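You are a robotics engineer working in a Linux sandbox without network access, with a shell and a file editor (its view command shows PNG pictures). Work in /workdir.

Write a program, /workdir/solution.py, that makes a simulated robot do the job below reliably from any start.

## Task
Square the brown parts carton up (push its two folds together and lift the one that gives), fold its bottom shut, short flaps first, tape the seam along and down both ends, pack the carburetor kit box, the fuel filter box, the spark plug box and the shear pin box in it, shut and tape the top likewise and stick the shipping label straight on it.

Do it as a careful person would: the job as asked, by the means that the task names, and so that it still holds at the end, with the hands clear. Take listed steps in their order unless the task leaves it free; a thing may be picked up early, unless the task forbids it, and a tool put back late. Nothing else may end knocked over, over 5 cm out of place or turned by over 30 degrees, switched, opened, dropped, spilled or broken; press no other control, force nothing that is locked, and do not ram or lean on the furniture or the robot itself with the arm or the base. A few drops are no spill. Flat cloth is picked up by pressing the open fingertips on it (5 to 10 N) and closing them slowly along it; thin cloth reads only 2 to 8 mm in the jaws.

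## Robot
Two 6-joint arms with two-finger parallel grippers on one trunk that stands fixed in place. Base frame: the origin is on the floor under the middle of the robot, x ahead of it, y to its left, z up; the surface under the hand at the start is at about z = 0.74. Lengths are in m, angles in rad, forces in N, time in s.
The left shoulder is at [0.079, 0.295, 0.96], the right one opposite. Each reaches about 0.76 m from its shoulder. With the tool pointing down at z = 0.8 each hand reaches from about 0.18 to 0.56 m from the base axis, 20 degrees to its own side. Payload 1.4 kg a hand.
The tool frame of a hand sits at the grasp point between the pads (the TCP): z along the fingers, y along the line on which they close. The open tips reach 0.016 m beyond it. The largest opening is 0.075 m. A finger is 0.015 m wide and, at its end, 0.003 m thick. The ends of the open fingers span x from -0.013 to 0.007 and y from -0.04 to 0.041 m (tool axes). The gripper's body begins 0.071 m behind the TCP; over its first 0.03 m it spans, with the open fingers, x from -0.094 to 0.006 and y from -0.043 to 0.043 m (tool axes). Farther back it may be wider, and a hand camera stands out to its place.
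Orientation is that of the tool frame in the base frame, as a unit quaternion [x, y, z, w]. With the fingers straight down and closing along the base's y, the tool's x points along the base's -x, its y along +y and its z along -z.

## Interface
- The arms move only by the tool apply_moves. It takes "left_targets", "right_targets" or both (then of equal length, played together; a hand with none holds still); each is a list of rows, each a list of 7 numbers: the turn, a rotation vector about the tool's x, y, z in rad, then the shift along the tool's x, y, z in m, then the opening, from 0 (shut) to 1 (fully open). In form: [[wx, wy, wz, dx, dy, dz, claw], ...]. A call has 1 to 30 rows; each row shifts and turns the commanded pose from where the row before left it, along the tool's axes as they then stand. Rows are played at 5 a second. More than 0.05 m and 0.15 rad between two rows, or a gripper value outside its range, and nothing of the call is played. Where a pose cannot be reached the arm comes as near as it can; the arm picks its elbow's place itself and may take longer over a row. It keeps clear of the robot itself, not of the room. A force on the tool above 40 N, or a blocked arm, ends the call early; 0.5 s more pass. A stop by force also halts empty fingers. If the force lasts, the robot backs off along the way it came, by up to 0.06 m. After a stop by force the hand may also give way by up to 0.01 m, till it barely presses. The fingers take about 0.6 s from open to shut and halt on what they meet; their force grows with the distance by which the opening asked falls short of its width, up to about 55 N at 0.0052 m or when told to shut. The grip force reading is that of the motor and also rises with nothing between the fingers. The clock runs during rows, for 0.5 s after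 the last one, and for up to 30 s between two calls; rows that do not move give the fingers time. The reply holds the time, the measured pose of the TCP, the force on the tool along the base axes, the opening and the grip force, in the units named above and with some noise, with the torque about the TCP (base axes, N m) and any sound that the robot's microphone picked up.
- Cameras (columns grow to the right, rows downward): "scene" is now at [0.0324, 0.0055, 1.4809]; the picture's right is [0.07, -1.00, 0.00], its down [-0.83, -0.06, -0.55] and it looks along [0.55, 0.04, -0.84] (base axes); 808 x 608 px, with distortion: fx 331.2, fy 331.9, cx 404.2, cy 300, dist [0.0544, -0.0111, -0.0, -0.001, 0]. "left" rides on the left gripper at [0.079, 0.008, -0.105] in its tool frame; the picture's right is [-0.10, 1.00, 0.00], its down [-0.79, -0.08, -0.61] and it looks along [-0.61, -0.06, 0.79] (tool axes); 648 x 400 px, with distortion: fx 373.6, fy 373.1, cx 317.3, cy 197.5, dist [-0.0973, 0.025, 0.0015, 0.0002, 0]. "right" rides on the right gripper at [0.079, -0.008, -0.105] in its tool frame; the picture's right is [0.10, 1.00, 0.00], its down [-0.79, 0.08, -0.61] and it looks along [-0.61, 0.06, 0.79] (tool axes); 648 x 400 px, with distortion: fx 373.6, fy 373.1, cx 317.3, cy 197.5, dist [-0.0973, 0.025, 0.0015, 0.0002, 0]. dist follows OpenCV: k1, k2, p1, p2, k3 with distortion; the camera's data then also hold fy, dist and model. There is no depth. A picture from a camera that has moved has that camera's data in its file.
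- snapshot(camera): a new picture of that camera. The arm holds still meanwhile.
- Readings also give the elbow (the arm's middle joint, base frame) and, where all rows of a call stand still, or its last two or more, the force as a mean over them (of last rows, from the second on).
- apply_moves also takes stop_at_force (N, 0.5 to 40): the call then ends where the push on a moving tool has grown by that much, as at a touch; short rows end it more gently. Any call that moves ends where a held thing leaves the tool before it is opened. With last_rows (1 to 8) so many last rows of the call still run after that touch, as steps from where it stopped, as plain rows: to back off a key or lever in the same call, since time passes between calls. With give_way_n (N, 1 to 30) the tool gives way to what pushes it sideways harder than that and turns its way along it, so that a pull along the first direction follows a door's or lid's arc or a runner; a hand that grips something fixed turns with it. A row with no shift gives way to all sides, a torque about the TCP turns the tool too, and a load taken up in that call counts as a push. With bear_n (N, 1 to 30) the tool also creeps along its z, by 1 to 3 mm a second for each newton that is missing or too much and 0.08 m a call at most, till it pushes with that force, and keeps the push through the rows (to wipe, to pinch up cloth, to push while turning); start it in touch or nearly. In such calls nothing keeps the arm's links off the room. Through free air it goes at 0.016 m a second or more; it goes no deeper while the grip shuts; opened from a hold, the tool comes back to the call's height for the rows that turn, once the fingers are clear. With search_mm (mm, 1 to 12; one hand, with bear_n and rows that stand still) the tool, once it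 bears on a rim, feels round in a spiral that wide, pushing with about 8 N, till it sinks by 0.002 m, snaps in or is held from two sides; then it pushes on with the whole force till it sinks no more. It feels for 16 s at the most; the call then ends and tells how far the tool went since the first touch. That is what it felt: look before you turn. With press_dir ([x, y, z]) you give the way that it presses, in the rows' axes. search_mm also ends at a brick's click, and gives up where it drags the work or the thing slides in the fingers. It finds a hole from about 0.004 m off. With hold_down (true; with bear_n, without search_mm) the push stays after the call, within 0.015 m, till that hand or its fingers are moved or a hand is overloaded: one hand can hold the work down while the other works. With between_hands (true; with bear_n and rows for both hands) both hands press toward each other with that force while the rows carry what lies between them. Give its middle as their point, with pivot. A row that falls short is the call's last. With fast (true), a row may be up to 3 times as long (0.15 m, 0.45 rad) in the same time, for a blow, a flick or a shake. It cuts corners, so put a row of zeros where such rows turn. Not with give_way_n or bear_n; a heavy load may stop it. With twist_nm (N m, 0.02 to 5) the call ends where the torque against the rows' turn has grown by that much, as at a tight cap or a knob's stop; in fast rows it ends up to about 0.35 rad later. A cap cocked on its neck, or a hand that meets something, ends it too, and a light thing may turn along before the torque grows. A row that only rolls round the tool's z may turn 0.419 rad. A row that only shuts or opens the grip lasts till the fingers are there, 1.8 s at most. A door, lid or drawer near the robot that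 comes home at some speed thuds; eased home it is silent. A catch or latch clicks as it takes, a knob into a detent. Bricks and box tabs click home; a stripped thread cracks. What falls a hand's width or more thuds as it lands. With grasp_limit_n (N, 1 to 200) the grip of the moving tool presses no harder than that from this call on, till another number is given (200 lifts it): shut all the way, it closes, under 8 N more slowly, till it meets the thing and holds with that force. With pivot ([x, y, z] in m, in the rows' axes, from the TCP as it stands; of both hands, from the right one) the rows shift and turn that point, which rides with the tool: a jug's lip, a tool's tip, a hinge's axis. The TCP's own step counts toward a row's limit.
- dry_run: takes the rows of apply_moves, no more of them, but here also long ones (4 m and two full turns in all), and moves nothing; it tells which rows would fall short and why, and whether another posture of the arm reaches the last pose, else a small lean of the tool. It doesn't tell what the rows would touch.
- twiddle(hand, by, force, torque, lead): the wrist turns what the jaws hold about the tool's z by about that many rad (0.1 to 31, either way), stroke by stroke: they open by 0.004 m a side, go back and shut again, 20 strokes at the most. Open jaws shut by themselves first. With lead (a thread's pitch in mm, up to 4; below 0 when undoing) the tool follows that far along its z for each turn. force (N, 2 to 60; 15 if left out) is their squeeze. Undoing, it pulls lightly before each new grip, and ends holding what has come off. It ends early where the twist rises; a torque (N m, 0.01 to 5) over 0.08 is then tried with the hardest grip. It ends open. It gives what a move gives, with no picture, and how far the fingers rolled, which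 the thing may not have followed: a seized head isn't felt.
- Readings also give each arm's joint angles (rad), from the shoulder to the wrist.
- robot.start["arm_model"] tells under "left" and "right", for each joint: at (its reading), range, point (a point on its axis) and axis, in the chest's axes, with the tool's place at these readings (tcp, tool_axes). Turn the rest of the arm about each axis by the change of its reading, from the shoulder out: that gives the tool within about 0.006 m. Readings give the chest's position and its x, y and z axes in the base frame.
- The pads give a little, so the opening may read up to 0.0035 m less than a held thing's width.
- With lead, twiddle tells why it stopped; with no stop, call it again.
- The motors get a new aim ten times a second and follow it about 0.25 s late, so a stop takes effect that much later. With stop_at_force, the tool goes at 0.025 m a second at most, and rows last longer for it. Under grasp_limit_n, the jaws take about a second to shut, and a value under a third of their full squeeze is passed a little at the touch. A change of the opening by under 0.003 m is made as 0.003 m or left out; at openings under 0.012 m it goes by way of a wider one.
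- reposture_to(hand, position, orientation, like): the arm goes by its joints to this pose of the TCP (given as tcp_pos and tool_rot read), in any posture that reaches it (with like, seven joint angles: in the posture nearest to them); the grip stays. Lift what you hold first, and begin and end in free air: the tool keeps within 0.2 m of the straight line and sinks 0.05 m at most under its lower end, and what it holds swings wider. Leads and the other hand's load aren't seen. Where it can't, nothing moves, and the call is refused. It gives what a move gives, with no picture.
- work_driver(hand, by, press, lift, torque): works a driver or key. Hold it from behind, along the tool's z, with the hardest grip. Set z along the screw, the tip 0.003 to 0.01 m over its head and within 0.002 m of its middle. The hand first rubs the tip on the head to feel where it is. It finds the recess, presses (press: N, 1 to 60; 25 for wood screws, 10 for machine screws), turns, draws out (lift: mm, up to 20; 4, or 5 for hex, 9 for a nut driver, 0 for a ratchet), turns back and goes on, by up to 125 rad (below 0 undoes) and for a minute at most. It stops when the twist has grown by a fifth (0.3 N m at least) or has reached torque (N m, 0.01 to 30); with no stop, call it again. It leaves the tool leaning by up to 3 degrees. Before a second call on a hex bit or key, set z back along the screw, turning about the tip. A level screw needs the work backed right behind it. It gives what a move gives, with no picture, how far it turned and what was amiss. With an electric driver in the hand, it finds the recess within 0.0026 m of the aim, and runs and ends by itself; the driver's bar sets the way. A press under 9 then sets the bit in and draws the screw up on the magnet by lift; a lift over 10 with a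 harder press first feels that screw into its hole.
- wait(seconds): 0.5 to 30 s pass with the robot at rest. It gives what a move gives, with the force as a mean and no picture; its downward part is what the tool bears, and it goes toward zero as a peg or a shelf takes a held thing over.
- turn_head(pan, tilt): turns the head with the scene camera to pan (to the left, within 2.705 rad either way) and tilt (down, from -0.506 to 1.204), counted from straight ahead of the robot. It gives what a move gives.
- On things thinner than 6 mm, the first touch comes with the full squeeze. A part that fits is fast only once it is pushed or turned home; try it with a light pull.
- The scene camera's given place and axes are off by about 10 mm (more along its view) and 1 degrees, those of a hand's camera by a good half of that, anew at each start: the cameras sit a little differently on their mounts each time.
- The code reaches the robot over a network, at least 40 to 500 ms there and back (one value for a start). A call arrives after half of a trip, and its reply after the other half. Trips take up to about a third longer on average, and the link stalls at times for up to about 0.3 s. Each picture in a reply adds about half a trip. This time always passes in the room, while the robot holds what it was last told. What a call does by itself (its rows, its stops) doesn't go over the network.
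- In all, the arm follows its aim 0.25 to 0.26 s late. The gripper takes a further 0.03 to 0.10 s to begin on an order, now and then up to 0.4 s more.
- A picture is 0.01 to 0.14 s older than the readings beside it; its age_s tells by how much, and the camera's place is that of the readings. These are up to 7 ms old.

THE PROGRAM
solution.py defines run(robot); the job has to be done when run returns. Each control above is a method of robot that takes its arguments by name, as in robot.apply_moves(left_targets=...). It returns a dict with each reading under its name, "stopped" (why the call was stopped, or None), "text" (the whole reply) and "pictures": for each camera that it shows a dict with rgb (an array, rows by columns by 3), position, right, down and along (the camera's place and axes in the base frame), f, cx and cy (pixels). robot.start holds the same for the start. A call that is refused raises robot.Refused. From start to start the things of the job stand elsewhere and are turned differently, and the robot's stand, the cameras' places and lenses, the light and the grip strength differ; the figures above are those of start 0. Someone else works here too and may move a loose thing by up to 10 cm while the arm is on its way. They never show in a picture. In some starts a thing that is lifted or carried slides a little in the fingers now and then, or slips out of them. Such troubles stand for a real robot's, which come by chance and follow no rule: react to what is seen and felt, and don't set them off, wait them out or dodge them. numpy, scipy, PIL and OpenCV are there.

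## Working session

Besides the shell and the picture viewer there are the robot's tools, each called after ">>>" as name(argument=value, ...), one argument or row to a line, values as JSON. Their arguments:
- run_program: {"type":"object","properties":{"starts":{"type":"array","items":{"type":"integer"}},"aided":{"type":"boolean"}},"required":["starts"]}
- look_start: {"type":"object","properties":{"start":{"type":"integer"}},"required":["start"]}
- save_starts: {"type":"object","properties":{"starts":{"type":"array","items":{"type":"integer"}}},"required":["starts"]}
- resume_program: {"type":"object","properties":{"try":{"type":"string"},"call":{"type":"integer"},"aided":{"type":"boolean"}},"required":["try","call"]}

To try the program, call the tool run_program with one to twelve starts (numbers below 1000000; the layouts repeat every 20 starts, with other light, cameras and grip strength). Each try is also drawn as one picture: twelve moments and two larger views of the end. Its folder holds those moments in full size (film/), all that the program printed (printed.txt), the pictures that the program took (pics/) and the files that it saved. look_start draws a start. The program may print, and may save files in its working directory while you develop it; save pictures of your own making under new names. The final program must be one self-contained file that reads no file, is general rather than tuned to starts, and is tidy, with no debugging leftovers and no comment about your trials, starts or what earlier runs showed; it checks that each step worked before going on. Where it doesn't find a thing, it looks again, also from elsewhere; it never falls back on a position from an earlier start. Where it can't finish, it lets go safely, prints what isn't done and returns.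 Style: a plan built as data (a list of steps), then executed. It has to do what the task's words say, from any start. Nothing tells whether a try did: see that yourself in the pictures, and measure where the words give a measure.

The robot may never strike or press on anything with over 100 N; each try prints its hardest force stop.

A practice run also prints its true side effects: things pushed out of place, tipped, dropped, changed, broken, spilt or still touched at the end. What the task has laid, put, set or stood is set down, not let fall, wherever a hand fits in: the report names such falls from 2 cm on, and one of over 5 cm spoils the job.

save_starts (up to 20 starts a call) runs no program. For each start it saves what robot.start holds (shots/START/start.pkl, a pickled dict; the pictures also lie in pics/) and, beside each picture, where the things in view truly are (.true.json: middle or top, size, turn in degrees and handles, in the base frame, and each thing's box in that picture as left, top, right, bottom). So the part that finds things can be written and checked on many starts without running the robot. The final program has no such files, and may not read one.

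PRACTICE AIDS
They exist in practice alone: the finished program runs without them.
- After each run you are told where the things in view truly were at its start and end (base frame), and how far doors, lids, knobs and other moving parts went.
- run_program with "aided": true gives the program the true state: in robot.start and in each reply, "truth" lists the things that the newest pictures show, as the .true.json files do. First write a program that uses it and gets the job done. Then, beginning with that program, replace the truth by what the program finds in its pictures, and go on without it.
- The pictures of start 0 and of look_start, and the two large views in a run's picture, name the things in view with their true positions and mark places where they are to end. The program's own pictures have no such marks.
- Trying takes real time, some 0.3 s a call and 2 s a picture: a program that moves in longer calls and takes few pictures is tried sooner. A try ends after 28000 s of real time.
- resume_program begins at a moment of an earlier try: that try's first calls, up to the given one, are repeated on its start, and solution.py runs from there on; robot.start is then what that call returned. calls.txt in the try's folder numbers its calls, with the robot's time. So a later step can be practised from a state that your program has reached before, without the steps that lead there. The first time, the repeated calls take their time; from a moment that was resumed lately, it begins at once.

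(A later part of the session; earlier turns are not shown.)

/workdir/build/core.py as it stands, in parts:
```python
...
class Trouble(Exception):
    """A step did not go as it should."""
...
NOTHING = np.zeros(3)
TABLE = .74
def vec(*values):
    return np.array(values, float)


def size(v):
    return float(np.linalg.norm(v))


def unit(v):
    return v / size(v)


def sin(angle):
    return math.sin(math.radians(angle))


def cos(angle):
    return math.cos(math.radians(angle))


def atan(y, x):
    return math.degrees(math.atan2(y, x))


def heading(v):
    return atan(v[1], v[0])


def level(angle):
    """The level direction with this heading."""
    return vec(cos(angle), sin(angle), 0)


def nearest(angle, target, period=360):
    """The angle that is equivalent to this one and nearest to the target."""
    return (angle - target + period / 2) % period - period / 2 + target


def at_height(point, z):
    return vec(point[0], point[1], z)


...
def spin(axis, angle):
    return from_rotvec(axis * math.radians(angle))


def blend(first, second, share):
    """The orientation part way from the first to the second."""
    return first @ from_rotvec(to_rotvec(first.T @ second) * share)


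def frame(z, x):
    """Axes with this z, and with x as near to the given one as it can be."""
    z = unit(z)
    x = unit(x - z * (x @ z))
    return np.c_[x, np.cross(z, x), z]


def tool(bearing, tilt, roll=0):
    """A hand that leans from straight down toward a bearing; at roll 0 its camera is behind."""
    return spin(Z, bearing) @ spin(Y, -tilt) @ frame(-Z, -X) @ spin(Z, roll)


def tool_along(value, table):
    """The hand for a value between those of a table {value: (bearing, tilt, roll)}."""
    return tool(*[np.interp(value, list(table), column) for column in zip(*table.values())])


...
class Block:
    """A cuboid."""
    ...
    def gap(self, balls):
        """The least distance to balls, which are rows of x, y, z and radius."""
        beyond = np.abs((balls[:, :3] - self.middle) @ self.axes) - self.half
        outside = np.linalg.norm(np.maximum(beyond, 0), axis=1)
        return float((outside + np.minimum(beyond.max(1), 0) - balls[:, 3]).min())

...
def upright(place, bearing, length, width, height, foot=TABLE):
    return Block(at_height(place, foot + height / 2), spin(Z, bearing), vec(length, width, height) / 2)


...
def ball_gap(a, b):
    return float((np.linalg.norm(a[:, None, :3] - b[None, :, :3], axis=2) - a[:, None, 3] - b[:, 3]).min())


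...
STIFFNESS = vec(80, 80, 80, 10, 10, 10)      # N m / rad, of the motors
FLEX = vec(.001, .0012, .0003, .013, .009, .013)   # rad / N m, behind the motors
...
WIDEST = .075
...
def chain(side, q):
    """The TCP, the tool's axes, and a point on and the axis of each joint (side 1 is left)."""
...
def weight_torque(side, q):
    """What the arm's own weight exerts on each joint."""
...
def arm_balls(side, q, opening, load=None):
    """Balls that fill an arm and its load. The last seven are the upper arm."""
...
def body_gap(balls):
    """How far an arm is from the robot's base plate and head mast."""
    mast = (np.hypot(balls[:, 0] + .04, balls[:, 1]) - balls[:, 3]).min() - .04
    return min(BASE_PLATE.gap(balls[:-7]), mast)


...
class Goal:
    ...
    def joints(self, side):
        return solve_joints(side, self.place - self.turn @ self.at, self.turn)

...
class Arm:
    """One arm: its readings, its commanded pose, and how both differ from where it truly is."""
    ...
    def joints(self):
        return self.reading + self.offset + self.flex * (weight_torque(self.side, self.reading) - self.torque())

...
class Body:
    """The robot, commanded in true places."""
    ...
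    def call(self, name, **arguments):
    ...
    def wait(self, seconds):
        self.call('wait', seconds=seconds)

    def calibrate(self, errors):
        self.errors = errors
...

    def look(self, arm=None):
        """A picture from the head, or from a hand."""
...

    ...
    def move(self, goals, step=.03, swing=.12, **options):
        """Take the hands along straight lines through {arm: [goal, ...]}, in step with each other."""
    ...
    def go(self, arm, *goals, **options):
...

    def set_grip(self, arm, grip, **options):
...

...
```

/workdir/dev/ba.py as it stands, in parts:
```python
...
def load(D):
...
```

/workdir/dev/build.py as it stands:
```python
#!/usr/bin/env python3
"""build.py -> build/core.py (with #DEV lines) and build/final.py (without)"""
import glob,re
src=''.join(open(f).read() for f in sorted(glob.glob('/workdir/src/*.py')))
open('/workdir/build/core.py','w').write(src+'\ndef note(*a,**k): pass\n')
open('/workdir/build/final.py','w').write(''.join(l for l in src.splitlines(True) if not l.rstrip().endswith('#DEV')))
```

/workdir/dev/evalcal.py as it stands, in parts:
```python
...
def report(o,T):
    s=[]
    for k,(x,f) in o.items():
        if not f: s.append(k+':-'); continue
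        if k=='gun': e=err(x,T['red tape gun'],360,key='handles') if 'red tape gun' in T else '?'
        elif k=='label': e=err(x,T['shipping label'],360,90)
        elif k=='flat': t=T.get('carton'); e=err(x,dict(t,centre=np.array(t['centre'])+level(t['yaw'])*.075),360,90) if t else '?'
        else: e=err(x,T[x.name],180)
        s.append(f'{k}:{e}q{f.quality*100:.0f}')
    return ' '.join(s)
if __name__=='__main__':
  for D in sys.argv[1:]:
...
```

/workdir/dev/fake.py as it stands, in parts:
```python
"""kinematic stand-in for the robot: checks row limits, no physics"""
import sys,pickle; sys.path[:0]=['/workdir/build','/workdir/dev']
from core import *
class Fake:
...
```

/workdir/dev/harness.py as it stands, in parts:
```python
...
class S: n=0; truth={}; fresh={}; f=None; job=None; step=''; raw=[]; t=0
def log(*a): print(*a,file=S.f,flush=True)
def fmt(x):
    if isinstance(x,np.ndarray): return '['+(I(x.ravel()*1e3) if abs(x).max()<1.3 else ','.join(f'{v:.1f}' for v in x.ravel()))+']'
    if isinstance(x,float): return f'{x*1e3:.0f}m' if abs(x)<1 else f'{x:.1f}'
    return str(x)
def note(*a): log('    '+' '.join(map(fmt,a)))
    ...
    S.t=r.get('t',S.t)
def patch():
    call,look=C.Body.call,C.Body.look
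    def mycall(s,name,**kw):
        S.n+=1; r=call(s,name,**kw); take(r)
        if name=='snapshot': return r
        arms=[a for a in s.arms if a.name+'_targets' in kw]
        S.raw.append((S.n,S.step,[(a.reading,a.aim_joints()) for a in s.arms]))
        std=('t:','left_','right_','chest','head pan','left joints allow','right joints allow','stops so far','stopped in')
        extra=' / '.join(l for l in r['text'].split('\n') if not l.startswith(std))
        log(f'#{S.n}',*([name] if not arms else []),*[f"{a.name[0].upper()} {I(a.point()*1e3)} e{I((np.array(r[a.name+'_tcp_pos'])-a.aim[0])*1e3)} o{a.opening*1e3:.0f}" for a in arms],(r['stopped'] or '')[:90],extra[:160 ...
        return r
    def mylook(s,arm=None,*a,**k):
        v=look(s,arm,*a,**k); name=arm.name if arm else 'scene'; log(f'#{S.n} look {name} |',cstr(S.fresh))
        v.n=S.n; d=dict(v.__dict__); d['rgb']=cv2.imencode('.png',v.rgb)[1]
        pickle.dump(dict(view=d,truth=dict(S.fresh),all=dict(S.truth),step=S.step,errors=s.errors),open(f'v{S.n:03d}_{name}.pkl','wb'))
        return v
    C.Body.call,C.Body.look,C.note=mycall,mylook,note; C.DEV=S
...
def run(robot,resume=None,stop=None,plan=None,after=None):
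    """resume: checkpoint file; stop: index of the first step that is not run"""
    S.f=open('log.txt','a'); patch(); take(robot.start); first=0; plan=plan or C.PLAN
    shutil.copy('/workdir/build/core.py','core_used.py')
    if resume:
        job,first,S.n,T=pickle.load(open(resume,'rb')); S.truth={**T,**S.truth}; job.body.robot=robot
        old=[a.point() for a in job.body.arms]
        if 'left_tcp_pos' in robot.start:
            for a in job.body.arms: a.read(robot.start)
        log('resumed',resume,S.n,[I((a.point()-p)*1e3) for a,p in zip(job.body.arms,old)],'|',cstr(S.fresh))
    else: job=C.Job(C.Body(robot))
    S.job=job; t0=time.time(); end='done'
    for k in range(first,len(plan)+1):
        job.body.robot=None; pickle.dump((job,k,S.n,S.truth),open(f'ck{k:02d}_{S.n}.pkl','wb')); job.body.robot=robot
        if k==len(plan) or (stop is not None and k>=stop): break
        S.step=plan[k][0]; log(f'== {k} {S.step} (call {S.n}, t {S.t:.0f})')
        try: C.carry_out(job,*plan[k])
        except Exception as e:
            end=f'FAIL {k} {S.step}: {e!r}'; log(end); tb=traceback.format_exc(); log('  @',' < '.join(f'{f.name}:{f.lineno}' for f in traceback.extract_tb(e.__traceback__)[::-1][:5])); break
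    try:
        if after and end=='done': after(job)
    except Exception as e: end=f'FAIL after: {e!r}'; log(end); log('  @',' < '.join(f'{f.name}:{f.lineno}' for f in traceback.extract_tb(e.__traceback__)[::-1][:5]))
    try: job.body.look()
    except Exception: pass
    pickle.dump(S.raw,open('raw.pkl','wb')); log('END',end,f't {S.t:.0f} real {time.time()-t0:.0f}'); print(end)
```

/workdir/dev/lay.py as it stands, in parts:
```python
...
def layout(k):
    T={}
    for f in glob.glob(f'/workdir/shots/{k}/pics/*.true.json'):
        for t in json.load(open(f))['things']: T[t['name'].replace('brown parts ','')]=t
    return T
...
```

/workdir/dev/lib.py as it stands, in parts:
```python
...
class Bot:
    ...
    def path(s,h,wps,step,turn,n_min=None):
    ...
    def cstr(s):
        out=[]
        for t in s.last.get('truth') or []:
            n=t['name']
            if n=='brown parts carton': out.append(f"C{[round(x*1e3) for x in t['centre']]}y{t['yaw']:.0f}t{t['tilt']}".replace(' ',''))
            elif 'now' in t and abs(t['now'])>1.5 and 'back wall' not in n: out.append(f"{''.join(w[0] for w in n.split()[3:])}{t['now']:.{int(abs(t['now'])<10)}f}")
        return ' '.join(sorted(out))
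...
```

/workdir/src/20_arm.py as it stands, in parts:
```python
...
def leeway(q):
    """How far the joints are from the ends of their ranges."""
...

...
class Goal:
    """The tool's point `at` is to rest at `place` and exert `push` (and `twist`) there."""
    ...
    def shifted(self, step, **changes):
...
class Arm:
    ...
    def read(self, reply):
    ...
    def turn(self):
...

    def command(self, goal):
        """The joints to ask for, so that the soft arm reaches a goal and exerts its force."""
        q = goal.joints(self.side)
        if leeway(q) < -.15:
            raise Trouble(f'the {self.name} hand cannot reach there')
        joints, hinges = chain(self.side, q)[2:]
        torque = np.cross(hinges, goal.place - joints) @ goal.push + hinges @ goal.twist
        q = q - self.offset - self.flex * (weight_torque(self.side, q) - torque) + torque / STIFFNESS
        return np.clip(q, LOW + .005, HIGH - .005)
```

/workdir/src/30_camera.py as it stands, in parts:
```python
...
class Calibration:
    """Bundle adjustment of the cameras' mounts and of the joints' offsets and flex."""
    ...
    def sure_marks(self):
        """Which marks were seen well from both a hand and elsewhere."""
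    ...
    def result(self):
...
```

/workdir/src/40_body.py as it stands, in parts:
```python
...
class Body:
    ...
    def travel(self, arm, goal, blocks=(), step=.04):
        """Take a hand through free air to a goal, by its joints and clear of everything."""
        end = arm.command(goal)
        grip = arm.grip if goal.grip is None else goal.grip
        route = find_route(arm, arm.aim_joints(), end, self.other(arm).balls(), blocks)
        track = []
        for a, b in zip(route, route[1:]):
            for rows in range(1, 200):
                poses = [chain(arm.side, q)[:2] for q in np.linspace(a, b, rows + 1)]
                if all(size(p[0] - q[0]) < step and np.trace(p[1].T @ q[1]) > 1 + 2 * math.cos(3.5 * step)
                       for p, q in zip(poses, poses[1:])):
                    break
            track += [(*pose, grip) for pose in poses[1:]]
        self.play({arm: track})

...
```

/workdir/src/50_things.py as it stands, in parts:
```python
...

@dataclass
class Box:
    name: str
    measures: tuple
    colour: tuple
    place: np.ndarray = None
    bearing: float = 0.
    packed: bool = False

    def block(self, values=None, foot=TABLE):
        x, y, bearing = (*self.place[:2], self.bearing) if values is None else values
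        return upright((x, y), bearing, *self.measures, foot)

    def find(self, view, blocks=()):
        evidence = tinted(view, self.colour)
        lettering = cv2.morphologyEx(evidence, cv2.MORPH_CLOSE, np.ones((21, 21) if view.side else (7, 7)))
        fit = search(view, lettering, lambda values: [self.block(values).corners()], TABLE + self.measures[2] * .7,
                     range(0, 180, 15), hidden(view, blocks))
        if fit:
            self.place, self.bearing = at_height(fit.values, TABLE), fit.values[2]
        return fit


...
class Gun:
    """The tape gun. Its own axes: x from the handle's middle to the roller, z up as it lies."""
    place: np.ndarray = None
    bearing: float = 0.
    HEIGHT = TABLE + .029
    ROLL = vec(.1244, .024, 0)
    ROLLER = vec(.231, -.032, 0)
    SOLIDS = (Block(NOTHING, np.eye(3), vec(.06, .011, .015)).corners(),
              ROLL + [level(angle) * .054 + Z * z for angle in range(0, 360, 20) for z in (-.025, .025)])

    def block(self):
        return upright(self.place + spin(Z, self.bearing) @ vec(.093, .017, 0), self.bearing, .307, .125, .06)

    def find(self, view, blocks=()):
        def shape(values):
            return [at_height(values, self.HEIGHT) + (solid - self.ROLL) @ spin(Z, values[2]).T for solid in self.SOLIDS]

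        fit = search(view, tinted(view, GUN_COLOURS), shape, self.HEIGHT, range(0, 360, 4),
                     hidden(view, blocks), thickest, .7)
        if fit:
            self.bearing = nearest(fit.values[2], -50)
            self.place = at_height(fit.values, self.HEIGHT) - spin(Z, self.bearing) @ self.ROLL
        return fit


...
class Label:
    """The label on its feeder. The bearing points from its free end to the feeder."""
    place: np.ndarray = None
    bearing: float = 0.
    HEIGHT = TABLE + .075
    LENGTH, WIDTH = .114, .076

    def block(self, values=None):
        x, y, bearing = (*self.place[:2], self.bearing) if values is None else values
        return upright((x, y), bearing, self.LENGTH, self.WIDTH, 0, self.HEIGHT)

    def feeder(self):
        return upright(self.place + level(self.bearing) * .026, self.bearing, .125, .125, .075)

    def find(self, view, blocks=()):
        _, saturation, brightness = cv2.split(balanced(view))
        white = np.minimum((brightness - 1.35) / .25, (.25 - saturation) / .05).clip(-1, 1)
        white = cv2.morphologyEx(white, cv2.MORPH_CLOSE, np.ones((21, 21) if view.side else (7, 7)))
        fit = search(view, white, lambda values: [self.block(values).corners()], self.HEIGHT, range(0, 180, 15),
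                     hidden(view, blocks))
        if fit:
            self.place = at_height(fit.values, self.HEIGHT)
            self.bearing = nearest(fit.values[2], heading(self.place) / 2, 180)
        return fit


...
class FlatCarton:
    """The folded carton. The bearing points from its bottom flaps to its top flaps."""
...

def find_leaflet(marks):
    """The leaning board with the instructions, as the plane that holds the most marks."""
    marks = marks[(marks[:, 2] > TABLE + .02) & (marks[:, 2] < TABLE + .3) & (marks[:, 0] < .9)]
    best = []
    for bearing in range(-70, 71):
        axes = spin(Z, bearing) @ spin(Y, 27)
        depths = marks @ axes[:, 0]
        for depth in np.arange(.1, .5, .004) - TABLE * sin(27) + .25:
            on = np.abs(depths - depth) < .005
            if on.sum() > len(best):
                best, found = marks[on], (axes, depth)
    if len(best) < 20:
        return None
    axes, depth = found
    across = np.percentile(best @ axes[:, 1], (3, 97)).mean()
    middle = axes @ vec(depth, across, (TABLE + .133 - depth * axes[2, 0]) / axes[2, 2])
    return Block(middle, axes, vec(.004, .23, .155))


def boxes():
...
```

```bash
cd /workdir; python3 - <<'E'
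import re
p='src/50_things.py'; s=open(p).read()
s=s.replace('@dataclass\nclass Box','@dataclass(eq=False)\nclass Box').replace('@dataclass\nclass Gun','@dataclass(eq=False)\nclass Gun').replace('@dataclass\nclass Label','@dataclass(eq=False)\nclass Label').replace('@dataclass\nclass FlatCarton','@dataclass(eq=False)\nclass FlatCarton')
s=s.replace('''    HEIGHT = TABLE + .029
''','''    name = 'tape gun'
    HEIGHT = TABLE + .029
''').replace('''    HEIGHT = TABLE + .075
''','''    name = 'shipping label'
    HEIGHT = TABLE + .075
''').replace('''    bearing: float = 0.

    def block(self, values=None):
        x, y, bearing = (*self.place[:2], self.bearing) if values is None else values
        return upright((x, y), bearing, .256, .361, .009)
''','''    bearing: float = 0.
    name = 'flat carton'

    def block(self, values=None):
        x, y, bearing = (*self.place[:2], self.bearing) if values is None else values
        return upright((x, y), bearing, .256, .361, .009)
''')
s=s.replace('''def find_leaflet(''','''@dataclass(eq=False)
class Carton:
    """The squared carton. The bearing runs along its seam, away from the robot.

    `flaps` are the angles of the near, far, left and right flap of the end that is being shut:
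    0 is in line with the wall, 90 is shut. `quarters` counts the quarter turns from bottom up.
    """
    place: np.ndarray
    bearing: float
    flaps: np.ndarray
    quarters: int = 0
    shear: float = 0.
    name = 'carton'
    LENGTH, WIDTH, HEIGHT, FLAP, BOARD = .21, .15, .106, .075, .0037

    @property
    def along(self):
        return level(self.bearing)

    @property
    def across(self):
        return level(self.bearing + 90)

    @property
    def middle(self):
        return at_height(self.place, TABLE + (.129, .109, .0567)[self.quarters])

    def point(self, along, across, up):
        """A point, counted from the middle of the shut upper face."""
        return self.middle + self.along * along + self.across * across + Z * (self.HEIGHT / 2 + self.BOARD + up)

    def block(self):
        if self.quarters == 1:
            return upright(self.place - self.along * .036, self.bearing, .19, .165, .22)
        height = self.point(0, 0, self.FLAP * max(0, cos(self.flaps.min())))[2] - TABLE
        return upright(self.place, self.bearing, .22, .16, height)


def find_leaflet(''')
open(p,'w').write(s)
E
cat > src/60_job.py <<'E'
# ---------------------------------------------------------------------------------------------
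# The scene
# ---------------------------------------------------------------------------------------------

PARK = {side: Goal(vec(.26, side * .5, 1.03), tool(side * 30, 25), 1) for side in (1, -1)}
SURVEY = [(.24, -.26, .92, 80, 65, 95), (.48, -.28, .97, 50, 15, -50), (.41, -.12, .94, 10, 60, -110),
          (.38, -.36, .94, 10, 70, -20), (.37, -.17, .92, 10, 70, 15), (.28, .10, .91, 15, 70, 55),
          (.42, -.04, .95, -35, 70, -60), (.49, -.01, 1.04, 85, 60, 85)]
UNSEEN = [upright(vec(.55, 0), 0, .6, 1.4, .09), upright(vec(.75, 0), 0, .3, 1.4, .4)]
WORK_PLACE, WORK_BEARING = vec(.41, -.04, TABLE), -35


class Job:
    """What is known about the things on the table."""

    def __init__(self, body):
        self.body = body
        self.flat, self.carton = FlatCarton(), None
        self.gun, self.label, self.boxes = Gun(), Label(), boxes()
        self.gun_home = self.leaflet = None

    def blocks(self, *without):
        """Blocks that fill the things which a hand must keep clear of."""
        things = [self.carton or self.flat, self.gun, *(box for box in self.boxes if not box.packed)]
        blocks = [thing.block() for thing in things if thing.place is not None and thing not in without]
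        if self.label.place is not None and self.label not in without:
            blocks.append(self.label.feeder())
        return blocks + [self.leaflet or UNSEEN[1]]

    def travel(self, arm, goal, *without):
        self.body.travel(arm, goal, self.blocks(*without))

    def park(self, *arms):
        for arm in arms or self.body.arms:
            if size(arm.point() - PARK[arm.side].place) > .02:
                self.travel(arm, PARK[arm.side])

    def find(self, *things):
        """Find things with the head's camera, from further sides if need be."""
        body, missing = self.body, list(things)
        for attempt, (pan, tilt) in enumerate(((0, 1.), (-.5, 1.15), (.5, 1.15))):
            if attempt:
                body.call('turn_head', pan=pan, tilt=tilt)
            view = body.look()
            for thing in list(missing):
                fit = thing.find(view, [self.gun.block()] if thing in self.boxes and self.gun.place is not None else [])
                note('find', thing.name, fit and (thing.place, float(thing.bearing), round(fit.quality * 100), round(fit.seen * 100)))  #DEV
                if fit:
                    missing.remove(thing)
            if not missing:
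                break
        if attempt:
            body.call('turn_head', pan=0, tilt=1.)
        if missing:
            raise Trouble(f'the {missing[0].name} is not to be seen')

    def see_carton(self):
        self.body.look()
        DEV.true_carton(self.carton)  #DEV
        return self.carton


def survey(job):
    """Look round with all cameras, calibrate them and the arms, and find everything."""
    body, views = job.body, []
    for arm in body.arms:
        body.travel(arm, PARK[arm.side], UNSEEN)
    for pan, tilt in ((.4, .9), (-.4, .9), (0, .7), (0, 1.)):
        body.call('turn_head', pan=pan, tilt=tilt)
        views.append(body.look())
    for arm in body.arms:
        for x, y, z, bearing, tilt, roll in SURVEY:
            flip = -arm.side
            body.travel(arm, Goal(vec(x, flip * y, z), tool(flip * bearing, tilt, flip * roll)), UNSEEN)
            body.wait(.5)
            views.append(body.look(arm))
        body.travel(arm, PARK[arm.side], UNSEEN)
    calibration = Calibration(views)
    body.calibrate(calibration.result())
    job.leaflet = find_leaflet(calibration.points[calibration.sure_marks()])
    job.find(job.gun, job.flat, job.label, *job.boxes)
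    job.gun_home = replace(job.gun)


E
cat > src/62_square.py <<'E'
# ---------------------------------------------------------------------------------------------
# Squaring the carton
# ---------------------------------------------------------------------------------------------

NAIL = vec(0, WIDEST / 2, .016)      # the inner face of one open fingertip


def raise_flap(job):
    """The left hand pins the flat carton, and a right fingertip bends its upper bottom flap up."""
    body, flat = job.body, job.flat
    left, right = body.arms
    job.find(flat)
    ahead = level(flat.bearing)
    pin = Goal(flat.point(.02, -.065, .012), tool(flat.bearing - 100, 42, -97), 0)
    nail = Goal(flat.point(-.155, -.075, 0), tool(flat.bearing + 15, 28, -76), 1, at=NAIL)
    job.travel(left, pin.shifted(Z * .04))
    job.travel(right, nail.shifted(Z * .04))
    body.move({left: [pin, replace(pin, push=-18 * Z)], right: [nail, replace(nail, push=-5 * Z)]}, step=.01)
    pin, floor = left.here(), right.point(NAIL)[2] - TABLE
    note('floor', floor, pin.place[2] - TABLE)  #DEV
    nail = replace(nail, place=flat.point(-.135, -.075, floor))
    body.move({left: [replace(pin, push=-18 * Z), replace(pin, push=-18 * Z - 4 * ahead)],
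               right: [replace(nail, push=-3 * Z), replace(nail, push=6 * ahead - 3 * Z)]}, step=.006)
    edge = (right.point(NAIL) - nail.place) @ ahead
    note('edge', edge + .007)  #DEV
    crease, force, last = nail.place + ahead * (edge + Carton.FLAP), 7, None

    def ray(angle):
        return Z * sin(angle) - ahead * cos(angle)

    for _ in range(14):
        reached = atan((right.point(NAIL) - crease)[2], (crease - right.point(NAIL)) @ ahead)
        note('flap', reached, size(right.point(NAIL) - crease), force)  #DEV
        if reached > 70:
            break
        if last is not None and reached - last < 5:
            force = min(force + 1, 14)
        last, target = reached, min(reached + 12, 74)
        push = force * ray((reached + target) / 2 + 90) - 4 * ray((reached + target) / 2)
        body.move({left: [replace(pin, push=at_height(-.6 * push, -18))],
                   right: [replace(nail, place=crease + Carton.FLAP * ray(target), push=push)]}, step=.01)
    body.move({left: [replace(pin, push=-10 * Z), pin.shifted(Z * .02)],
               right: [replace(nail, place=flat.point(back, -.075, up)) for back, up in ((-.11, .06), (-.15, .05))]},
              step=.015)
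    body.go(left, pin.shifted(vec(0, .15, .13)))
    body.go(right, replace(nail, place=flat.point(-.16, -.10, .13)))
    job.park()
    body.look()


def flap_hold(corner, wall, angle, **more):
    """The right hand on the raised flap, given the left end of its crease and its wall's axes."""
    inward = wall @ vec(cos(angle), 0, -sin(angle))
    return Goal(corner - wall[:, 1] * .095 - inward * .043, frame(inward, -wall[:, 1]), **more)


def pinch_flap(job):
    body, flat = job.body, job.flat
    right = body.right
    hold = flap_hold(flat.point(-.053, .03, .009), spin(Z, flat.bearing), 44, grip=.85)
    job.travel(right, hold.shifted(-hold.turn[:, 2] * .055))
    body.look(right)  #DEV
    body.go(right, hold, step=.01)
    body.set_grip(right, 0)
    body.look(right)  #DEV
    if not .0012 < right.opening < .009:
        raise Trouble('the flap is not between the fingers')


def unfolding(share):
    """The held wall's corner and axes, and the axes of the wall beside it, part way through."""
    def part(first, last):
        return first + (last - first) * share

    beside = spin(Z, part(5, 50)) @ spin(Y, part(8, 34)) @ spin(X, -part(12, 16))
    corner = vec(part(.33, .45), part(-.06, -.01), part(.96, 1.09) + .4 * share * (1 - share))
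    return corner, beside @ spin(X, 176 * share), beside


def unfold(job):
    """Lift the carton by the flap and roll it against the left hand, so that its folds close in."""
    body = job.body
    left, right = body.arms

    def hands(share, lead):
        corner, wall, beside = unfolding(share)
        post = Goal(corner + beside @ vec(.035, .105, .005 - lead), tool(-62 - 6 * share, 46 + 20 * share, -45), 0)
        return post, flap_hold(corner, wall, 36, grip=0)

    post, hold = hands(0, -.05)
    body.go(right, right.here().shifted(Z * .08), hold)
    body.travel(left, post.shifted(vec(0, .08, .03)), job.blocks())
    body.go(left, post)
    for shares in ((0, .1, .2, .3), (.4, .5, .6), (.7, .8, .9, 1)):
        posts, holds = zip(*[hands(share, .015 * share) for share in shares])
        body.move({left: posts, right: holds}, step=.02)
        body.look()  #DEV
    post, hold = hands(1, .04)
    body.go(left, post, step=.01)
    body.wait(4)
    body.look()  #DEV
    corner, _, beside = unfolding(1)
    body.go(left, *[replace(post, place=corner + beside @ spin(X, angle) @ vec(.035, .105, .005)) for angle in (20, 40)],
            hands(1, 0)[0].shifted(vec(-.03, .15, .15)), step=.02)
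    body.go(left, Goal(vec(.30, .28, 1.08), post.turn))
    job.park(left)
    body.look()  #DEV


def stand_up(job):
    """Stand the squared carton bottom up, bend the held flap straight again and let go."""
    body = job.body
    right = body.right
    carton = Carton(WORK_PLACE, WORK_BEARING, np.zeros(4))
    wall = np.c_[-Z, carton.along, -carton.across]
    corner = carton.point(Carton.LENGTH / 2, -Carton.WIDTH / 2, -Carton.BOARD)
    start, lying, _ = unfolding(1)
    body.go(right, *[flap_hold(start + (corner + Z * .035 - start) * share, blend(lying, wall, share), 36)
                     for share in (.25, .5, .75, 1)])
    body.look()  #DEV
    body.go(right, flap_hold(corner - Z * .005, wall, 35), step=.01)
    corner = corner - Z * .005 + right.point() - flap_hold(corner - Z * .005, wall, 35).place
    body.go(right, *[flap_hold(corner, wall, angle, push=-5 * Z) for angle in (35, 25, 15, 5)], step=.01)
    body.look()  #DEV
    here = right.here()
    body.go(right, here)
    body.set_grip(right, .8)
    body.go(right, here.shifted(Z * .03), here.shifted(vec(-.01, -.03, .06)), step=.015)
    job.carton = carton
    job.park()
    job.see_carton()


E
cat > src/64_flaps.py <<'E'
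# ---------------------------------------------------------------------------------------------
# Folding the flaps
# ---------------------------------------------------------------------------------------------

@dataclass
class Fold:
    """A fingertip that turns a flap about its crease."""
    arm: Arm
    crease: np.ndarray
    inward: np.ndarray
    turns: dict             # the hand's bearing, tilt and roll at some angles of the flap
    grip: float
    radius: float = .055
    force: float = 4
    outward: float = 0

    def ray(self, angle):
        return Z * cos(angle) + self.inward * sin(angle)

    def felt(self):
        """The fingertip's angle about the crease, and its distance from it."""
        offset = self.arm.point() - self.crease
        return nearest(atan(offset @ self.inward, offset[2]), 60), math.hypot(offset @ self.inward, offset[2])

    def goal(self, angle, push=NOTHING):
        return Goal(self.crease + self.radius * self.ray(angle), tool_along(angle, self.turns), self.grip, push)

    def beside(self, inward, up, angle):
        return Goal(self.crease + self.inward * inward + Z * up, tool_along(angle, self.turns), self.grip)


def fold_together(body, folds, goal, wiggle=NOTHING, lead=14, most=10, tries=16):
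    """Turn opposite flaps in step, each with no more force than it needs. Tells if they got there."""
    before = None
    for _ in range(tries):
        angles, radii = np.array([fold.felt() for fold in folds]).T
        note('felt', angles, radii, [(fold.force, round(fold.outward, 1)) for fold in folds])  #DEV
        if angles.min() > goal - 3:
            return True
        targets = np.minimum(angles + lead, min(angles.min() + 2 * lead, goal + 2))
        stuck = np.zeros(len(folds), bool) if before is None else (
            (angles - before[0] < .3 * (before[1] - before[0])) & (before[1] - before[0] > 8))
        sways = (1, -.7, 0) if stuck.any() and angles.max() > 50 else (0,)
        goals = {}
        for k, fold in enumerate(folds):
            fold.force = min(most, fold.force + stuck[k])
            fold.outward = float(np.clip(fold.outward + 100 * (fold.radius - radii[k]), -2.5, 2.5))
            between = (angles[k] + targets[k]) / 2
            push = fold.force * fold.ray(between + 90) + fold.outward * fold.ray(between)
            goals[fold.arm] = [fold.goal(targets[k], push + wiggle * sway * fold.arm.side) for sway in sways]
        before = angles, targets
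        body.move(goals, step=.012)
    return False


def fold_short_flaps(job):
    """Bend both short flaps well past shut, so that they spring back to level."""
    body, carton = job.body, job.see_carton()
    bearing = carton.bearing
    near = Fold(body.left, carton.point(-.109, 0, -.008), carton.along,
                {0: (bearing, 22, 0), 25: (bearing, 25, 0), 60: (bearing, 35, 0), 100: (bearing, 42, 0),
                 145: (bearing, 30, 0)}, 1)
    far = Fold(body.right, carton.point(.109, 0, -.008), -carton.along,
               {0: (bearing + 122, 52, 30), 45: (bearing + 122, 48, 35), 90: (bearing + 142, 41, 24),
                145: (bearing + 130, 28, 6)}, 0)
    folds = near, far
    for fold in folds:
        job.travel(fold.arm, fold.beside(-.05, .11, 0 if fold is far else 100))
    body.move({fold.arm: [fold.beside(-.035, .055, 0)] for fold in folds})
    body.look()  #DEV
    body.move({fold.arm: [fold.goal(-5, 2 * fold.inward)] for fold in folds}, step=.012)
    fold_together(body, folds, 45)
    body.look()  #DEV
    for fold in folds:
        fold.force = 5
    fold_together(body, folds, 130, carton.across * 3)
    body.wait(5)
    body.look()  #DEV
    body.move({fold.arm: [fold.beside(.045, .01, 90), fold.beside(.035, .05, 60), fold.beside(.015, .11, 60)]
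               for fold in folds}, step=.02)
    job.park()
    job.see_carton()


def fold_long_flaps(job):
    """Press both long flaps shut until they are creased."""
    body, carton = job.body, job.see_carton()
    folds = (Fold(body.left, carton.point(-.02, .079, -.004), -carton.across, {0: (-94, 56, -7), 90: (-94, 44, -42)}, 0, .052),
             Fold(body.right, carton.point(-.02, -.079, -.004), carton.across, {0: (43, 43, -3), 90: (78, 40, -50)}, 0, .052))
    for fold, angle in zip(folds, carton.flaps[2:]):
        job.travel(fold.arm, fold.beside(-.035 + min(0, .07 * sin(angle)), .12, 0))
    body.move({fold.arm: [fold.beside(-.03 + min(0, .05 * sin(angle)), .047, 0)] for fold, angle in zip(folds, carton.flaps[2:])})
    body.look()  #DEV
    body.move({fold.arm: [fold.goal(min(angle, 0) - 5, 2 * fold.inward)] for fold, angle in zip(folds, carton.flaps[2:])}, step=.012)
    fold_together(body, folds, 86)
    body.wait(5)
    body.look()  #DEV
    body.move({fold.arm: [fold.goal(60), fold.goal(30), fold.beside(.01, .11, 30)] for fold in folds}, step=.02)
    job.park()
    job.see_carton()


E
cat > src/90_plan.py <<'E'
def carry_out(job, what, step, *arguments):
    step(job, *arguments)


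PLAN = [('survey', survey), ('raise', raise_flap), ('pinch', pinch_flap), ('unfold', unfold), ('stand', stand_up),
        ('short', fold_short_flaps), ('long', fold_long_flaps)]
E
python3 - <<'E'
p='/workdir/dev/harness.py'; s=open(p).read()
s=s.replace('''def patch():''','''def true_carton(c,T=None):
    T=T or S.truth; f=np.array(T['carton']['centre']); m=(f+T['carton back wall']['centre'])/2
    c.place=C.at_height(m,.74)
    if c.quarters!=1: c.bearing=float(C.nearest(T['carton']['yaw'],-25,180))
    c.shear=T['carton left wall']['now']-90
    names=['right bottom','left bottom','front bottom','back bottom'] if c.quarters==0 else ['left top','right top','front top','back top']
    c.flaps=np.array([T[f'carton {n} flap']['now'] for n in names],float)
    return c
S.true_carton=true_carton
def auto(robot):
    """the checkpoint that a resumed run starts from"""
    r=robot.start; start=os.getcwd().rsplit('_',1)[1]; best=None
    if 't' in r and r['t']<.01: return None
    for f in glob.glob(f'/workdir/runs/*_{start}/marks.txt'):
        for l in open(f):
            ck,*v=l.split(); v=np.array(v,float); d=abs(v[0]-r['t'])*.002+np.abs(v[1:]-np.r_[r['left_tcp_pos'],r['right_tcp_pos']]).sum()
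            if best is None or d<=best[0]: best=d,os.path.dirname(f)+'/'+ck
    return best[1]
def patch():''')
s=s.replace("    if resume:\n","    resume=resume or auto(robot)\n    if resume:\n")
s=s.replace("        job.body.robot=None; pickle.dump(","        if k>first: r=job.body.call('wait',seconds=.5); print(f'ck{k:02d}_{S.n}.pkl',r['t'],*r['left_tcp_pos'],*r['right_tcp_pos'],file=open('marks.txt','a'))\n        job.body.robot=None; pickle.dump(")
s=s.replace("def fmt(x):\n","def fmt(x):\n    if isinstance(x,(tuple,list)): return '('+' '.join(map(fmt,x))+')'\n")
open(p,'w').write(s)
E
python3 dev/build.py; python3 -c "
import sys; sys.path.insert(0,'build'); import core"
```

```text
(no output)
```

```bash
cd /workdir; cat > dev/dry.py <<'E'
"""dry.py layout first last : runs steps on the kinematic stand-in"""
import sys,json,glob,traceback; sys.path[:0]=['/workdir/build','/workdir/dev']
import core as C, numpy as np
from fake import Fake
def layout(k):
    T={}
    for f in glob.glob(f'/workdir/shots/{k}/pics/*.true.json'):
        t=json.load(open(f))
        for x in (t if isinstance(t,list) else t.get('things',t)): T[x['name']]=x
    return T
def make(k):
    job=C.Job(C.Body(Fake(k))); T=layout(k)
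    job.find=lambda *a,**k:None; job.body.look=lambda *a:None; job.see_carton=lambda *a,**k:job.carton
    if 'brown parts carton' in T:
        x=T['brown parts carton']; y=x['yaw']+90; job.flat.bearing=y; job.flat.place=C.at_height(x['centre'],.74)-C.level(y+90)*.075
    if 'red tape gun' in T: x=T['red tape gun']; job.gun.place=np.array(x['handles'][0]); job.gun.bearing=x['yaw']
    else: job.gun.place=C.vec(.3,-.42,.769)
    job.gun_home=C.replace(job.gun)
    if 'shipping label' in T: x=T['shipping label']; job.label.place=np.array(x['centre']); job.label.bearing=C.nearest(x['yaw']+90,0,180)
    for b in job.boxes: x=T[b.name]; b.place=C.at_height(x['centre'],.74); b.bearing=x['yaw']
    job.leaflet=C.Block(C.vec(.66,0,.873),C.spin(C.Y,27),C.vec(.004,.23,.155))
    return job
if __name__=='__main__':
    for k in map(int,sys.argv[1].split(',')):
        job=make(k); job.park(); a,b=int(sys.argv[2]),int(sys.argv[3]); out=[]
        if a>4: job.carton=C.Carton(C.WORK_PLACE,C.WORK_BEARING,np.zeros(4),int(sys.argv[4]) if len(sys.argv)>4 else 0)
        for p in C.PLAN[a:b]:
            t=job.body.robot.t
            try: p[1](job,*p[2:]); out.append(f'{p[0]} {job.body.robot.t-t:.0f}s')
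            except Exception as e: out.append(f'{p[0]} {e!r} '+' < '.join(f'{f.name}:{f.lineno}' for f in traceback.extract_tb(e.__traceback__)[::-1][:4]))
        print(k,'; '.join(out))
E
python3 dev/dry.py 8,0,1,4,5,12,18 1 7
```

```text
8 raise 34s; pinch Trouble('the flap is not between the fingers') pinch_flap:1100 < <module>:29; unfold Trouble('the left hand cannot reach there') command:298 < move:571 < go:582 < unfold:1136; stand 16s; short Trouble('the right hand cannot reach there') command:298 < travel:589 < travel:980 < fold_short_flaps:1234; long 27s
0 raise 35s; pinch Trouble('the flap is not between the fingers') pinch_flap:1100 < <module>:29; unfold Trouble('the left hand cannot reach there') command:298 < move:571 < go:582 < unfold:1136; stand 16s; short Trouble('the right hand cannot reach there') command:298 < travel:589 < travel:980 < fold_short_flaps:1234; long 27s
1 raise Trouble('the left hand cannot reach there') command:298 < travel:589 < travel:980 < raise_flap:1049; pinch Trouble('the flap is not between the fingers') pinch_flap:1100 < <module>:29; unfold Trouble('the left hand cannot reach there') command:298 < move:571 < go:582 < unfold:1136; stand 16s; short Trouble('the right hand cannot reach there') command:298 < travel:589 < travel:980 < fold_short_flaps:1234; long 27s
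4 raise Trouble('the left hand cannot reach there') command:298 < travel:589 < travel:980 < raise_flap:1049; pinch Trouble('the flap is not between the fingers') pinch_flap:1100 < <module>:29; unfold Trouble('the left hand cannot reach there') command:298 < move:571 < go:582 < unfold:1136; stand 16s; short Trouble('the right hand cannot reach there') command:298 < travel:589 < travel:980 < fold_short_flaps:1234; long 27s
5 raise Trouble('the left hand cannot reach there') command:298 < travel:589 < travel:980 < raise_flap:1049; pinch Trouble('the flap is not between the fingers') pinch_flap:1100 < <module>:29; unfold Trouble('the left hand cannot reach there') command:298 < move:571 < go:582 < unfold:1136; stand 16s; short Trouble('the right hand cannot reach there') command:298 < travel:589 < travel:980 < fold_short_flaps:1234; long 27s
12 raise 35s; pinch Trouble('the flap is not between the fingers') pinch_flap:1100 < <module>:29; unfold Trouble('the left hand cannot reach there') command:298 < move:571 < go:582 < unfold:1136; stand 16s; short Trouble('the right hand cannot reach there') command:298 < travel:589 < travel:980 < fold_short_flaps:1234; long 27s
18 raise 34s; pinch Trouble('the flap is not between the fingers') pinch_flap:1100 < <module>:29; unfold Trouble('the left hand cannot reach there') command:298 < move:571 < go:582 < unfold:1136; stand 16s; short Trouble('the right hand cannot reach there') command:298 < travel:589 < travel:980 < fold_short_flaps:1234; long 27s
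```

```bash
cd /workdir; cat > dev/d.py <<'E'
"""design helpers on the new model"""
import sys; sys.path[:0]=['/workdir/build','/workdir/dev']
from core import *
import itertools
np.set_printoptions(precision=3,suppress=True,linewidth=200)
L,R=Arm('left',1),Arm('right',-1)
def qload(side,g):
    q=g.joints(side); j,h=chain(side,q)[2:]; t=np.cross(h,g.place-j)@g.push+h@g.twist
    return q,q+t/STIFFNESS+FLEX*(t-weight_torque(side,q))
def lee(side,g): return min(map(leeway,qload(side,g)))
def B(side,g,load=None): return arm_balls(side,g.joints(side),(g.grip or 0)*WIDEST,load)
def rate(side,g,blocks=(),other=None):
    b=B(side,g); s=f'm{lee(side,g):.2f} body{body_gap(b)*1e3:.0f} tb{((b[14:,2]-b[14:,3]).min()-TABLE)*1e3:.0f}'
    if blocks: s+=f' bl{min(k.gap(b[14:]) for k in blocks)*1e3:.0f}'
    if other is not None: s+=f' LR{ball_gap(b,B(-side,other))*1e3:.0f}'
    return s
E
python3 - <<'E'
import sys; sys.path.insert(0,'/workdir/dev')
from d import *
import core
for sh in (0,.3,.6,1):
  for lead in (-.05,0.015,.04):
    corner,wall,beside=unfolding(sh)
    post = Goal(corner + beside @ vec(.035, .105, .005 - lead), tool(-62 - 6 * sh, 46 + 20 * sh, -45), 0)
    print(sh,lead,post.place,rate(1,post),post.joints(1),rate(-1,flap_hold(corner,wall,36,grip=0),other=post))
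for a in (20,40): 
    g=replace(post, place=corner + beside @ spin(X, a) @ vec(.035, .105, .005)); print(g.place,rate(1,g))
print(rate(1,Goal(corner + beside @ vec(.035, .105, .005)+vec(-.03,.15,.15),post.turn)),rate(1,Goal(vec(.30, .28, 1.08), post.turn)))
c=Carton(WORK_PLACE,WORK_BEARING,np.zeros(4)); b=-35
far = Fold(R, c.point(.109, 0, -.008), -c.along,{0: (b + 122, 52, 30), 45: (b + 122, 48, 35), 90: (b + 142, 41, 24),145: (b + 130, 28, 6)}, 0)
for g in (far.beside(-.05,.11,0),far.beside(-.035,.055,0),far.goal(0),far.goal(45),far.goal(90),far.goal(130)): print(g.place,rate(-1,g),g.joints(-1))
E
```

```text
0 -0.05 [0.359 0.057 0.987] m1.02 body183 tb178 [ 0.446 -0.048  1.983  0.513  1.129  0.312] m0.71 body156 tb178 LR145
0 0.015 [0.351 0.043 0.924] m0.87 body123 tb178 [0.499 0.01  2.188 0.231 1.164 0.356] m0.71 body156 tb178 LR134
0 0.04 [0.348 0.037 0.9  ] m0.80 body101 tb178 [0.52  0.052 2.252 0.118 1.177 0.373] m0.71 body156 tb178 LR134
0.3 -0.05 [0.369 0.077 1.102] m0.66 body234 tb178 [ 0.333 -0.052  1.583  0.873  0.983  0.238] m0.82 body233 tb178 LR190
0.3 0.015 [0.358 0.058 1.041] m0.94 body220 tb178 [ 0.408 -0.11   1.888  0.591  1.035  0.303] m0.82 body233 tb178 LR185
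0.3 0.04 [0.353 0.05  1.018] m1.02 body196 tb178 [ 0.438 -0.115  1.988  0.484  1.055  0.327] m0.82 body233 tb178 LR185
0.6 -0.05 [0.377 0.091 1.145] m0.59 body235 tb178 [ 0.24  -0.03   1.448  0.944  0.841  0.192] m0.61 body191 tb178 LR193
0.6 0.015 [0.364 0.064 1.087] m0.88 body234 tb178 [ 0.341 -0.121  1.782  0.643  0.914  0.283] m0.61 body191 tb178 LR148
0.6 0.04 [0.36  0.053 1.065] m0.91 body229 tb178 [ 0.38  -0.137  1.889  0.533  0.943  0.315] m0.61 body191 tb178 LR135
1 -0.05 [0.388 0.097 1.09 ] m0.64 body234 tb178 [ 0.161 -0.092  1.831  0.542  0.674  0.194] m0.49 body175 tb178 LR108
1 0.015 [0.38  0.059 1.038] m0.74 body196 tb178 [ 0.29  -0.099  2.064  0.225  0.776  0.315] m0.49 body175 tb178 LR67
1 0.04 [0.376 0.044 1.019] m0.78 body177 tb178 [ 0.34  -0.081  2.135  0.109  0.817  0.354] m0.49 body175 tb178 LR60
[0.393 0.085 1.081] m0.67 body234 tb178
[0.414 0.093 1.11 ] m0.64 body238 tb178
m-0.19 body246 tb178 m-0.29 body211 tb178
[ 0.54  -0.131  1.028] m-0.28 body239 tb178 [ 0.096  1.024  0.021  1.691  0.677 -0.809]
[ 0.528 -0.123  0.973] m0.16 body239 tb178 [ 0.116  0.904  0.651  1.376  0.681 -0.778]
[ 0.499 -0.103  0.973] m0.38 body238 tb178 [ 0.166  0.702  1.011  1.158  0.693 -0.701]
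[ 0.467 -0.08   0.957] m0.54 body236 tb178 [ 0.246  0.581  1.25   0.995  0.781 -0.529]
[ 0.454 -0.071  0.918] m0.19 body235 tb178 [ 0.328  0.793  0.977  1.344  0.856 -1.11 ]
[ 0.465 -0.078  0.882] m0.45 body234 tb178 [ 0.373  0.707  1.211  1.085  1.036 -1.114]
```

```bash
cd /workdir; python3 - <<'E'
p='src/20_arm.py'; s=open(p).read()
s=s.replace('''    def command(self, goal):
        """The joints to ask for, so that the soft arm reaches a goal and exerts its force."""
        q = goal.joints(self.side)
''','''    def ease(self, goal, wanted=.2):
        """The goal, with the hand leaned outward as far as it takes to give the joints some leeway."""
        if leeway(goal.joints(self.side)) >= wanted:
            return goal
        outward = tool(heading(goal.place - vec(.06, self.side * .3, 0)), 70)[:, 2]
        axis = unit(np.cross(goal.turn[:, 2], outward))
        leaned = [replace(goal, turn=spin(axis, angle) @ goal.turn) for angle in range(0, 42, 2)]
        return max(leaned, key=lambda each: min(wanted, leeway(each.joints(self.side))))

    def command(self, goal):
        """The joints to ask for, so that the soft arm reaches a goal and exerts its force."""
        q = self.ease(goal, .04).joints(self.side)
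''')
open(p,'w').write(s)
p='src/40_body.py'; s=open(p).read()
s=s.replace("end = arm.command(goal)\n","end = arm.command(arm.ease(goal))\n")
open(p,'w').write(s)
p='src/62_square.py'; s=open(p).read()
s=s.replace('''            hands(1, 0)[0].shifted(vec(-.03, .15, .15)), step=.02)
    body.go(left, Goal(vec(.30, .28, 1.08), post.turn))
''','''            Goal(vec(.38, .2, 1.15), tool(-50, 70, -45)), step=.02)
''')
open(p,'w').write(s)
E
python3 dev/build.py; python3 - <<'E'
import sys; sys.path.insert(0,'/workdir/dev')
from d import *
# window for raise_flap / pinch
for pinb in (-100,-85,-70):
  print('pin',pinb)
  for x,y in ((.40,-.06),(.44,-.12),(.48,-.06),(.44,.04)):
    o=[]
    for b in (-25,-12,0,12,25):
        flat=FlatCarton(vec(x,y,TABLE),b)
        pin = Goal(flat.point(.02, -.065, .012), tool(pinb+b/2, 42, -60), 0,push=-18*Z)
        nails=[Goal(flat.point(a, -.075, u), tool(b + 15, 28, -76), 1, at=NAIL,push=F) for a,u,F in ((-.155,0,-5*Z),(-.13,0,level(b)*6+6*Z),(-.075,.072,level(b)*8))]
        hold=flap_hold(flat.point(-.053, .03, .009), spin(Z, b), 44, grip=.85); pre=hold.shifted(-hold.turn[:,2]*.055)
        o.append(f"{lee(1,pin):.2f},{min(lee(-1,g) for g in nails):.2f},b{min(body_gap(B(-1,g)) for g in nails)*1e3:.0f},LR{min(ball_gap(B(1,pin),B(-1,g)) for g in nails)*1e3:.0f}"+(f",h{min(lee(-1,hold),lee(-1,pre)):.2f},b{min(body_gap(B(-1,g)) for g in (hold,pre))*1e3:.0f}" if pinb==-100 else ''))
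    print(x,y,' | '.join(o))
E
```

```text
pin -100
0.4 -0.06 0.54,0.81,b-2,LR26,h0.73,b7 | 0.61,0.57,b13,LR36,h0.71,b7 | 0.69,0.39,b24,LR38,h0.45,b12 | 0.77,0.28,b30,LR40,h0.21,b14 | 0.84,0.26,b46,LR42,h0.06,b26
0.44 -0.12 -0.42,0.64,b26,LR1,h0.73,b37 | -0.37,0.43,b50,LR7,h0.51,b42 | -0.31,0.31,b63,LR15,h0.26,b47 | -0.24,0.27,b69,LR28,h0.09,b50 | -0.15,0.27,b85,LR35,h0.06,b64
0.48 -0.06 -0.43,0.97,b64,LR-0,h0.73,b63 | -0.38,0.74,b90,LR6,h0.79,b75 | -0.33,0.60,b103,LR14,h0.55,b81 | -0.26,0.53,b109,LR26,h0.37,b88 | -0.18,0.42,b125,LR33,h0.30,b102
0.44 0.04 0.65,0.86,b26,LR12,h0.50,b37 | 0.72,0.99,b50,LR32,h0.74,b42 | 0.78,0.85,b63,LR38,h0.80,b47 | 0.85,0.71,b69,LR40,h0.65,b50 | 0.88,0.64,b85,LR42,h0.46,b64
pin -85
0.4 -0.06 0.89,0.81,b-2,LR12 | 0.90,0.57,b13,LR23 | 0.91,0.39,b24,LR32 | 0.93,0.28,b30,LR35 | 0.95,0.26,b46,LR37
0.44 -0.12 -0.08,0.64,b26,LR10 | 0.07,0.43,b50,LR23 | 0.25,0.31,b63,LR32 | 0.38,0.27,b69,LR35 | 0.51,0.27,b85,LR37
0.48 -0.06 -0.07,0.97,b64,LR11 | 0.13,0.74,b90,LR23 | 0.27,0.60,b103,LR32 | 0.39,0.53,b109,LR35 | 0.52,0.42,b125,LR37
0.44 0.04 0.86,0.86,b26,LR11 | 0.89,0.99,b50,LR23 | 0.93,0.85,b63,LR32 | 0.97,0.71,b69,LR35 | 1.01,0.64,b85,LR37
pin -70
0.4 -0.06 1.00,0.81,b-2,LR-8 | 1.00,0.57,b13,LR1 | 1.00,0.39,b24,LR8 | 1.01,0.28,b30,LR18 | 1.02,0.26,b46,LR29
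0.44 -0.12 0.65,0.64,b26,LR-8 | 0.67,0.43,b50,LR1 | 0.69,0.31,b63,LR8 | 0.73,0.27,b69,LR18 | 0.76,0.27,b85,LR29
0.48 -0.06 0.70,0.97,b64,LR-8 | 0.72,0.74,b90,LR1 | 0.74,0.60,b103,LR8 | 0.76,0.53,b109,LR18 | 0.78,0.42,b125,LR29
0.44 0.04 0.97,0.86,b26,LR-8 | 1.02,0.99,b50,LR1 | 1.07,0.85,b63,LR8 | 1.08,0.71,b69,LR18 | 1.09,0.64,b85,LR29
```

```bash
cd /workdir; sed -i 's/pin = Goal(flat.point(.02, -.065, .012), tool(flat.bearing - 100, 42, -97), 0)/pin = Goal(flat.point(.02, -.05, .012), tool(flat.bearing \/ 2 - 80, 42, -60), 0)/' src/62_square.py; python3 dev/build.py; python3 dev/dry.py 8,0,1,4,5,12,18 1 7 | cut -c1-250
cat > dev/lg <<'E'
#!/usr/bin/env python3
"""lg RUN[_startS] [from-step] [to-step] [width] : compact log; state only when it changes"""
import sys,glob,re
run=sys.argv[1]; a=int(sys.argv[2]) if len(sys.argv)>2 else 0; b=int(sys.argv[3]) if len(sys.argv)>3 else 99; W=int(sys.argv[4]) if len(sys.argv)>4 else 170
for d in sorted(glob.glob(f'/workdir/runs/{run}' if '_' in run else f'/workdir/runs/{run}_*'),key=lambda s:int(s.rsplit('start')[1])):
    print('###',d.split('/')[-1]); k=0; last={}; out=[]
    for l in open(d+'/log.txt'):
        l=l.rstrip()
        if l.startswith('== '): k=int(l.split()[1])
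        st=''
        if '|' in l and not l.startswith('    '):
            l,_,c=l.rpartition('|'); cur={re.match(r'[A-Za-z]+',t).group():t for t in c.split()}
            if cur: st=' '.join([t for n,t in cur.items() if last.get(n)!=t]+[n+'0' for n in last if n not in cur]); last=cur
        if not(a<=k<=b) and not l.startswith(('END','FAIL','  @')): continue
        l=' '.join(l.split(' ')) if l.startswith('    ') else ' '.join(l.split())
        if l.startswith('    ') and out: out[-1]+=' >'+l.strip(); continue
        if re.match(r'#\d+ (wait|turn_head)$',l) and not st: continue
        out.append(l+(' | '+st if st else ''))
    print('\n'.join(x[:W] for x in out))
E
chmod +x dev/lg
```

```text
8 raise 33s; pinch Trouble('the flap is not between the fingers') pinch_flap:1109 < <module>:29; unfold 25s; stand 13s; short 29s; long 28s
0 raise 35s; pinch Trouble('the flap is not between the fingers') pinch_flap:1109 < <module>:29; unfold 25s; stand 13s; short 29s; long 28s
1 raise 34s; pinch Trouble('the flap is not between the fingers') pinch_flap:1109 < <module>:29; unfold 25s; stand 13s; short 29s; long 28s
4 raise 34s; pinch Trouble('the flap is not between the fingers') pinch_flap:1109 < <module>:29; unfold 25s; stand 13s; short 29s; long 28s
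5 raise 35s; pinch Trouble('the flap is not between the fingers') pinch_flap:1109 < <module>:29; unfold 25s; stand 13s; short 29s; long 28s
12 raise 34s; pinch Trouble('the flap is not between the fingers') pinch_flap:1109 < <module>:29; unfold 25s; stand 13s; short 29s; long 28s
18 raise 34s; pinch Trouble('the flap is not between the fingers') pinch_flap:1109 < <module>:29; unfold 25s; stand 13s; short 29s; long 28s
```

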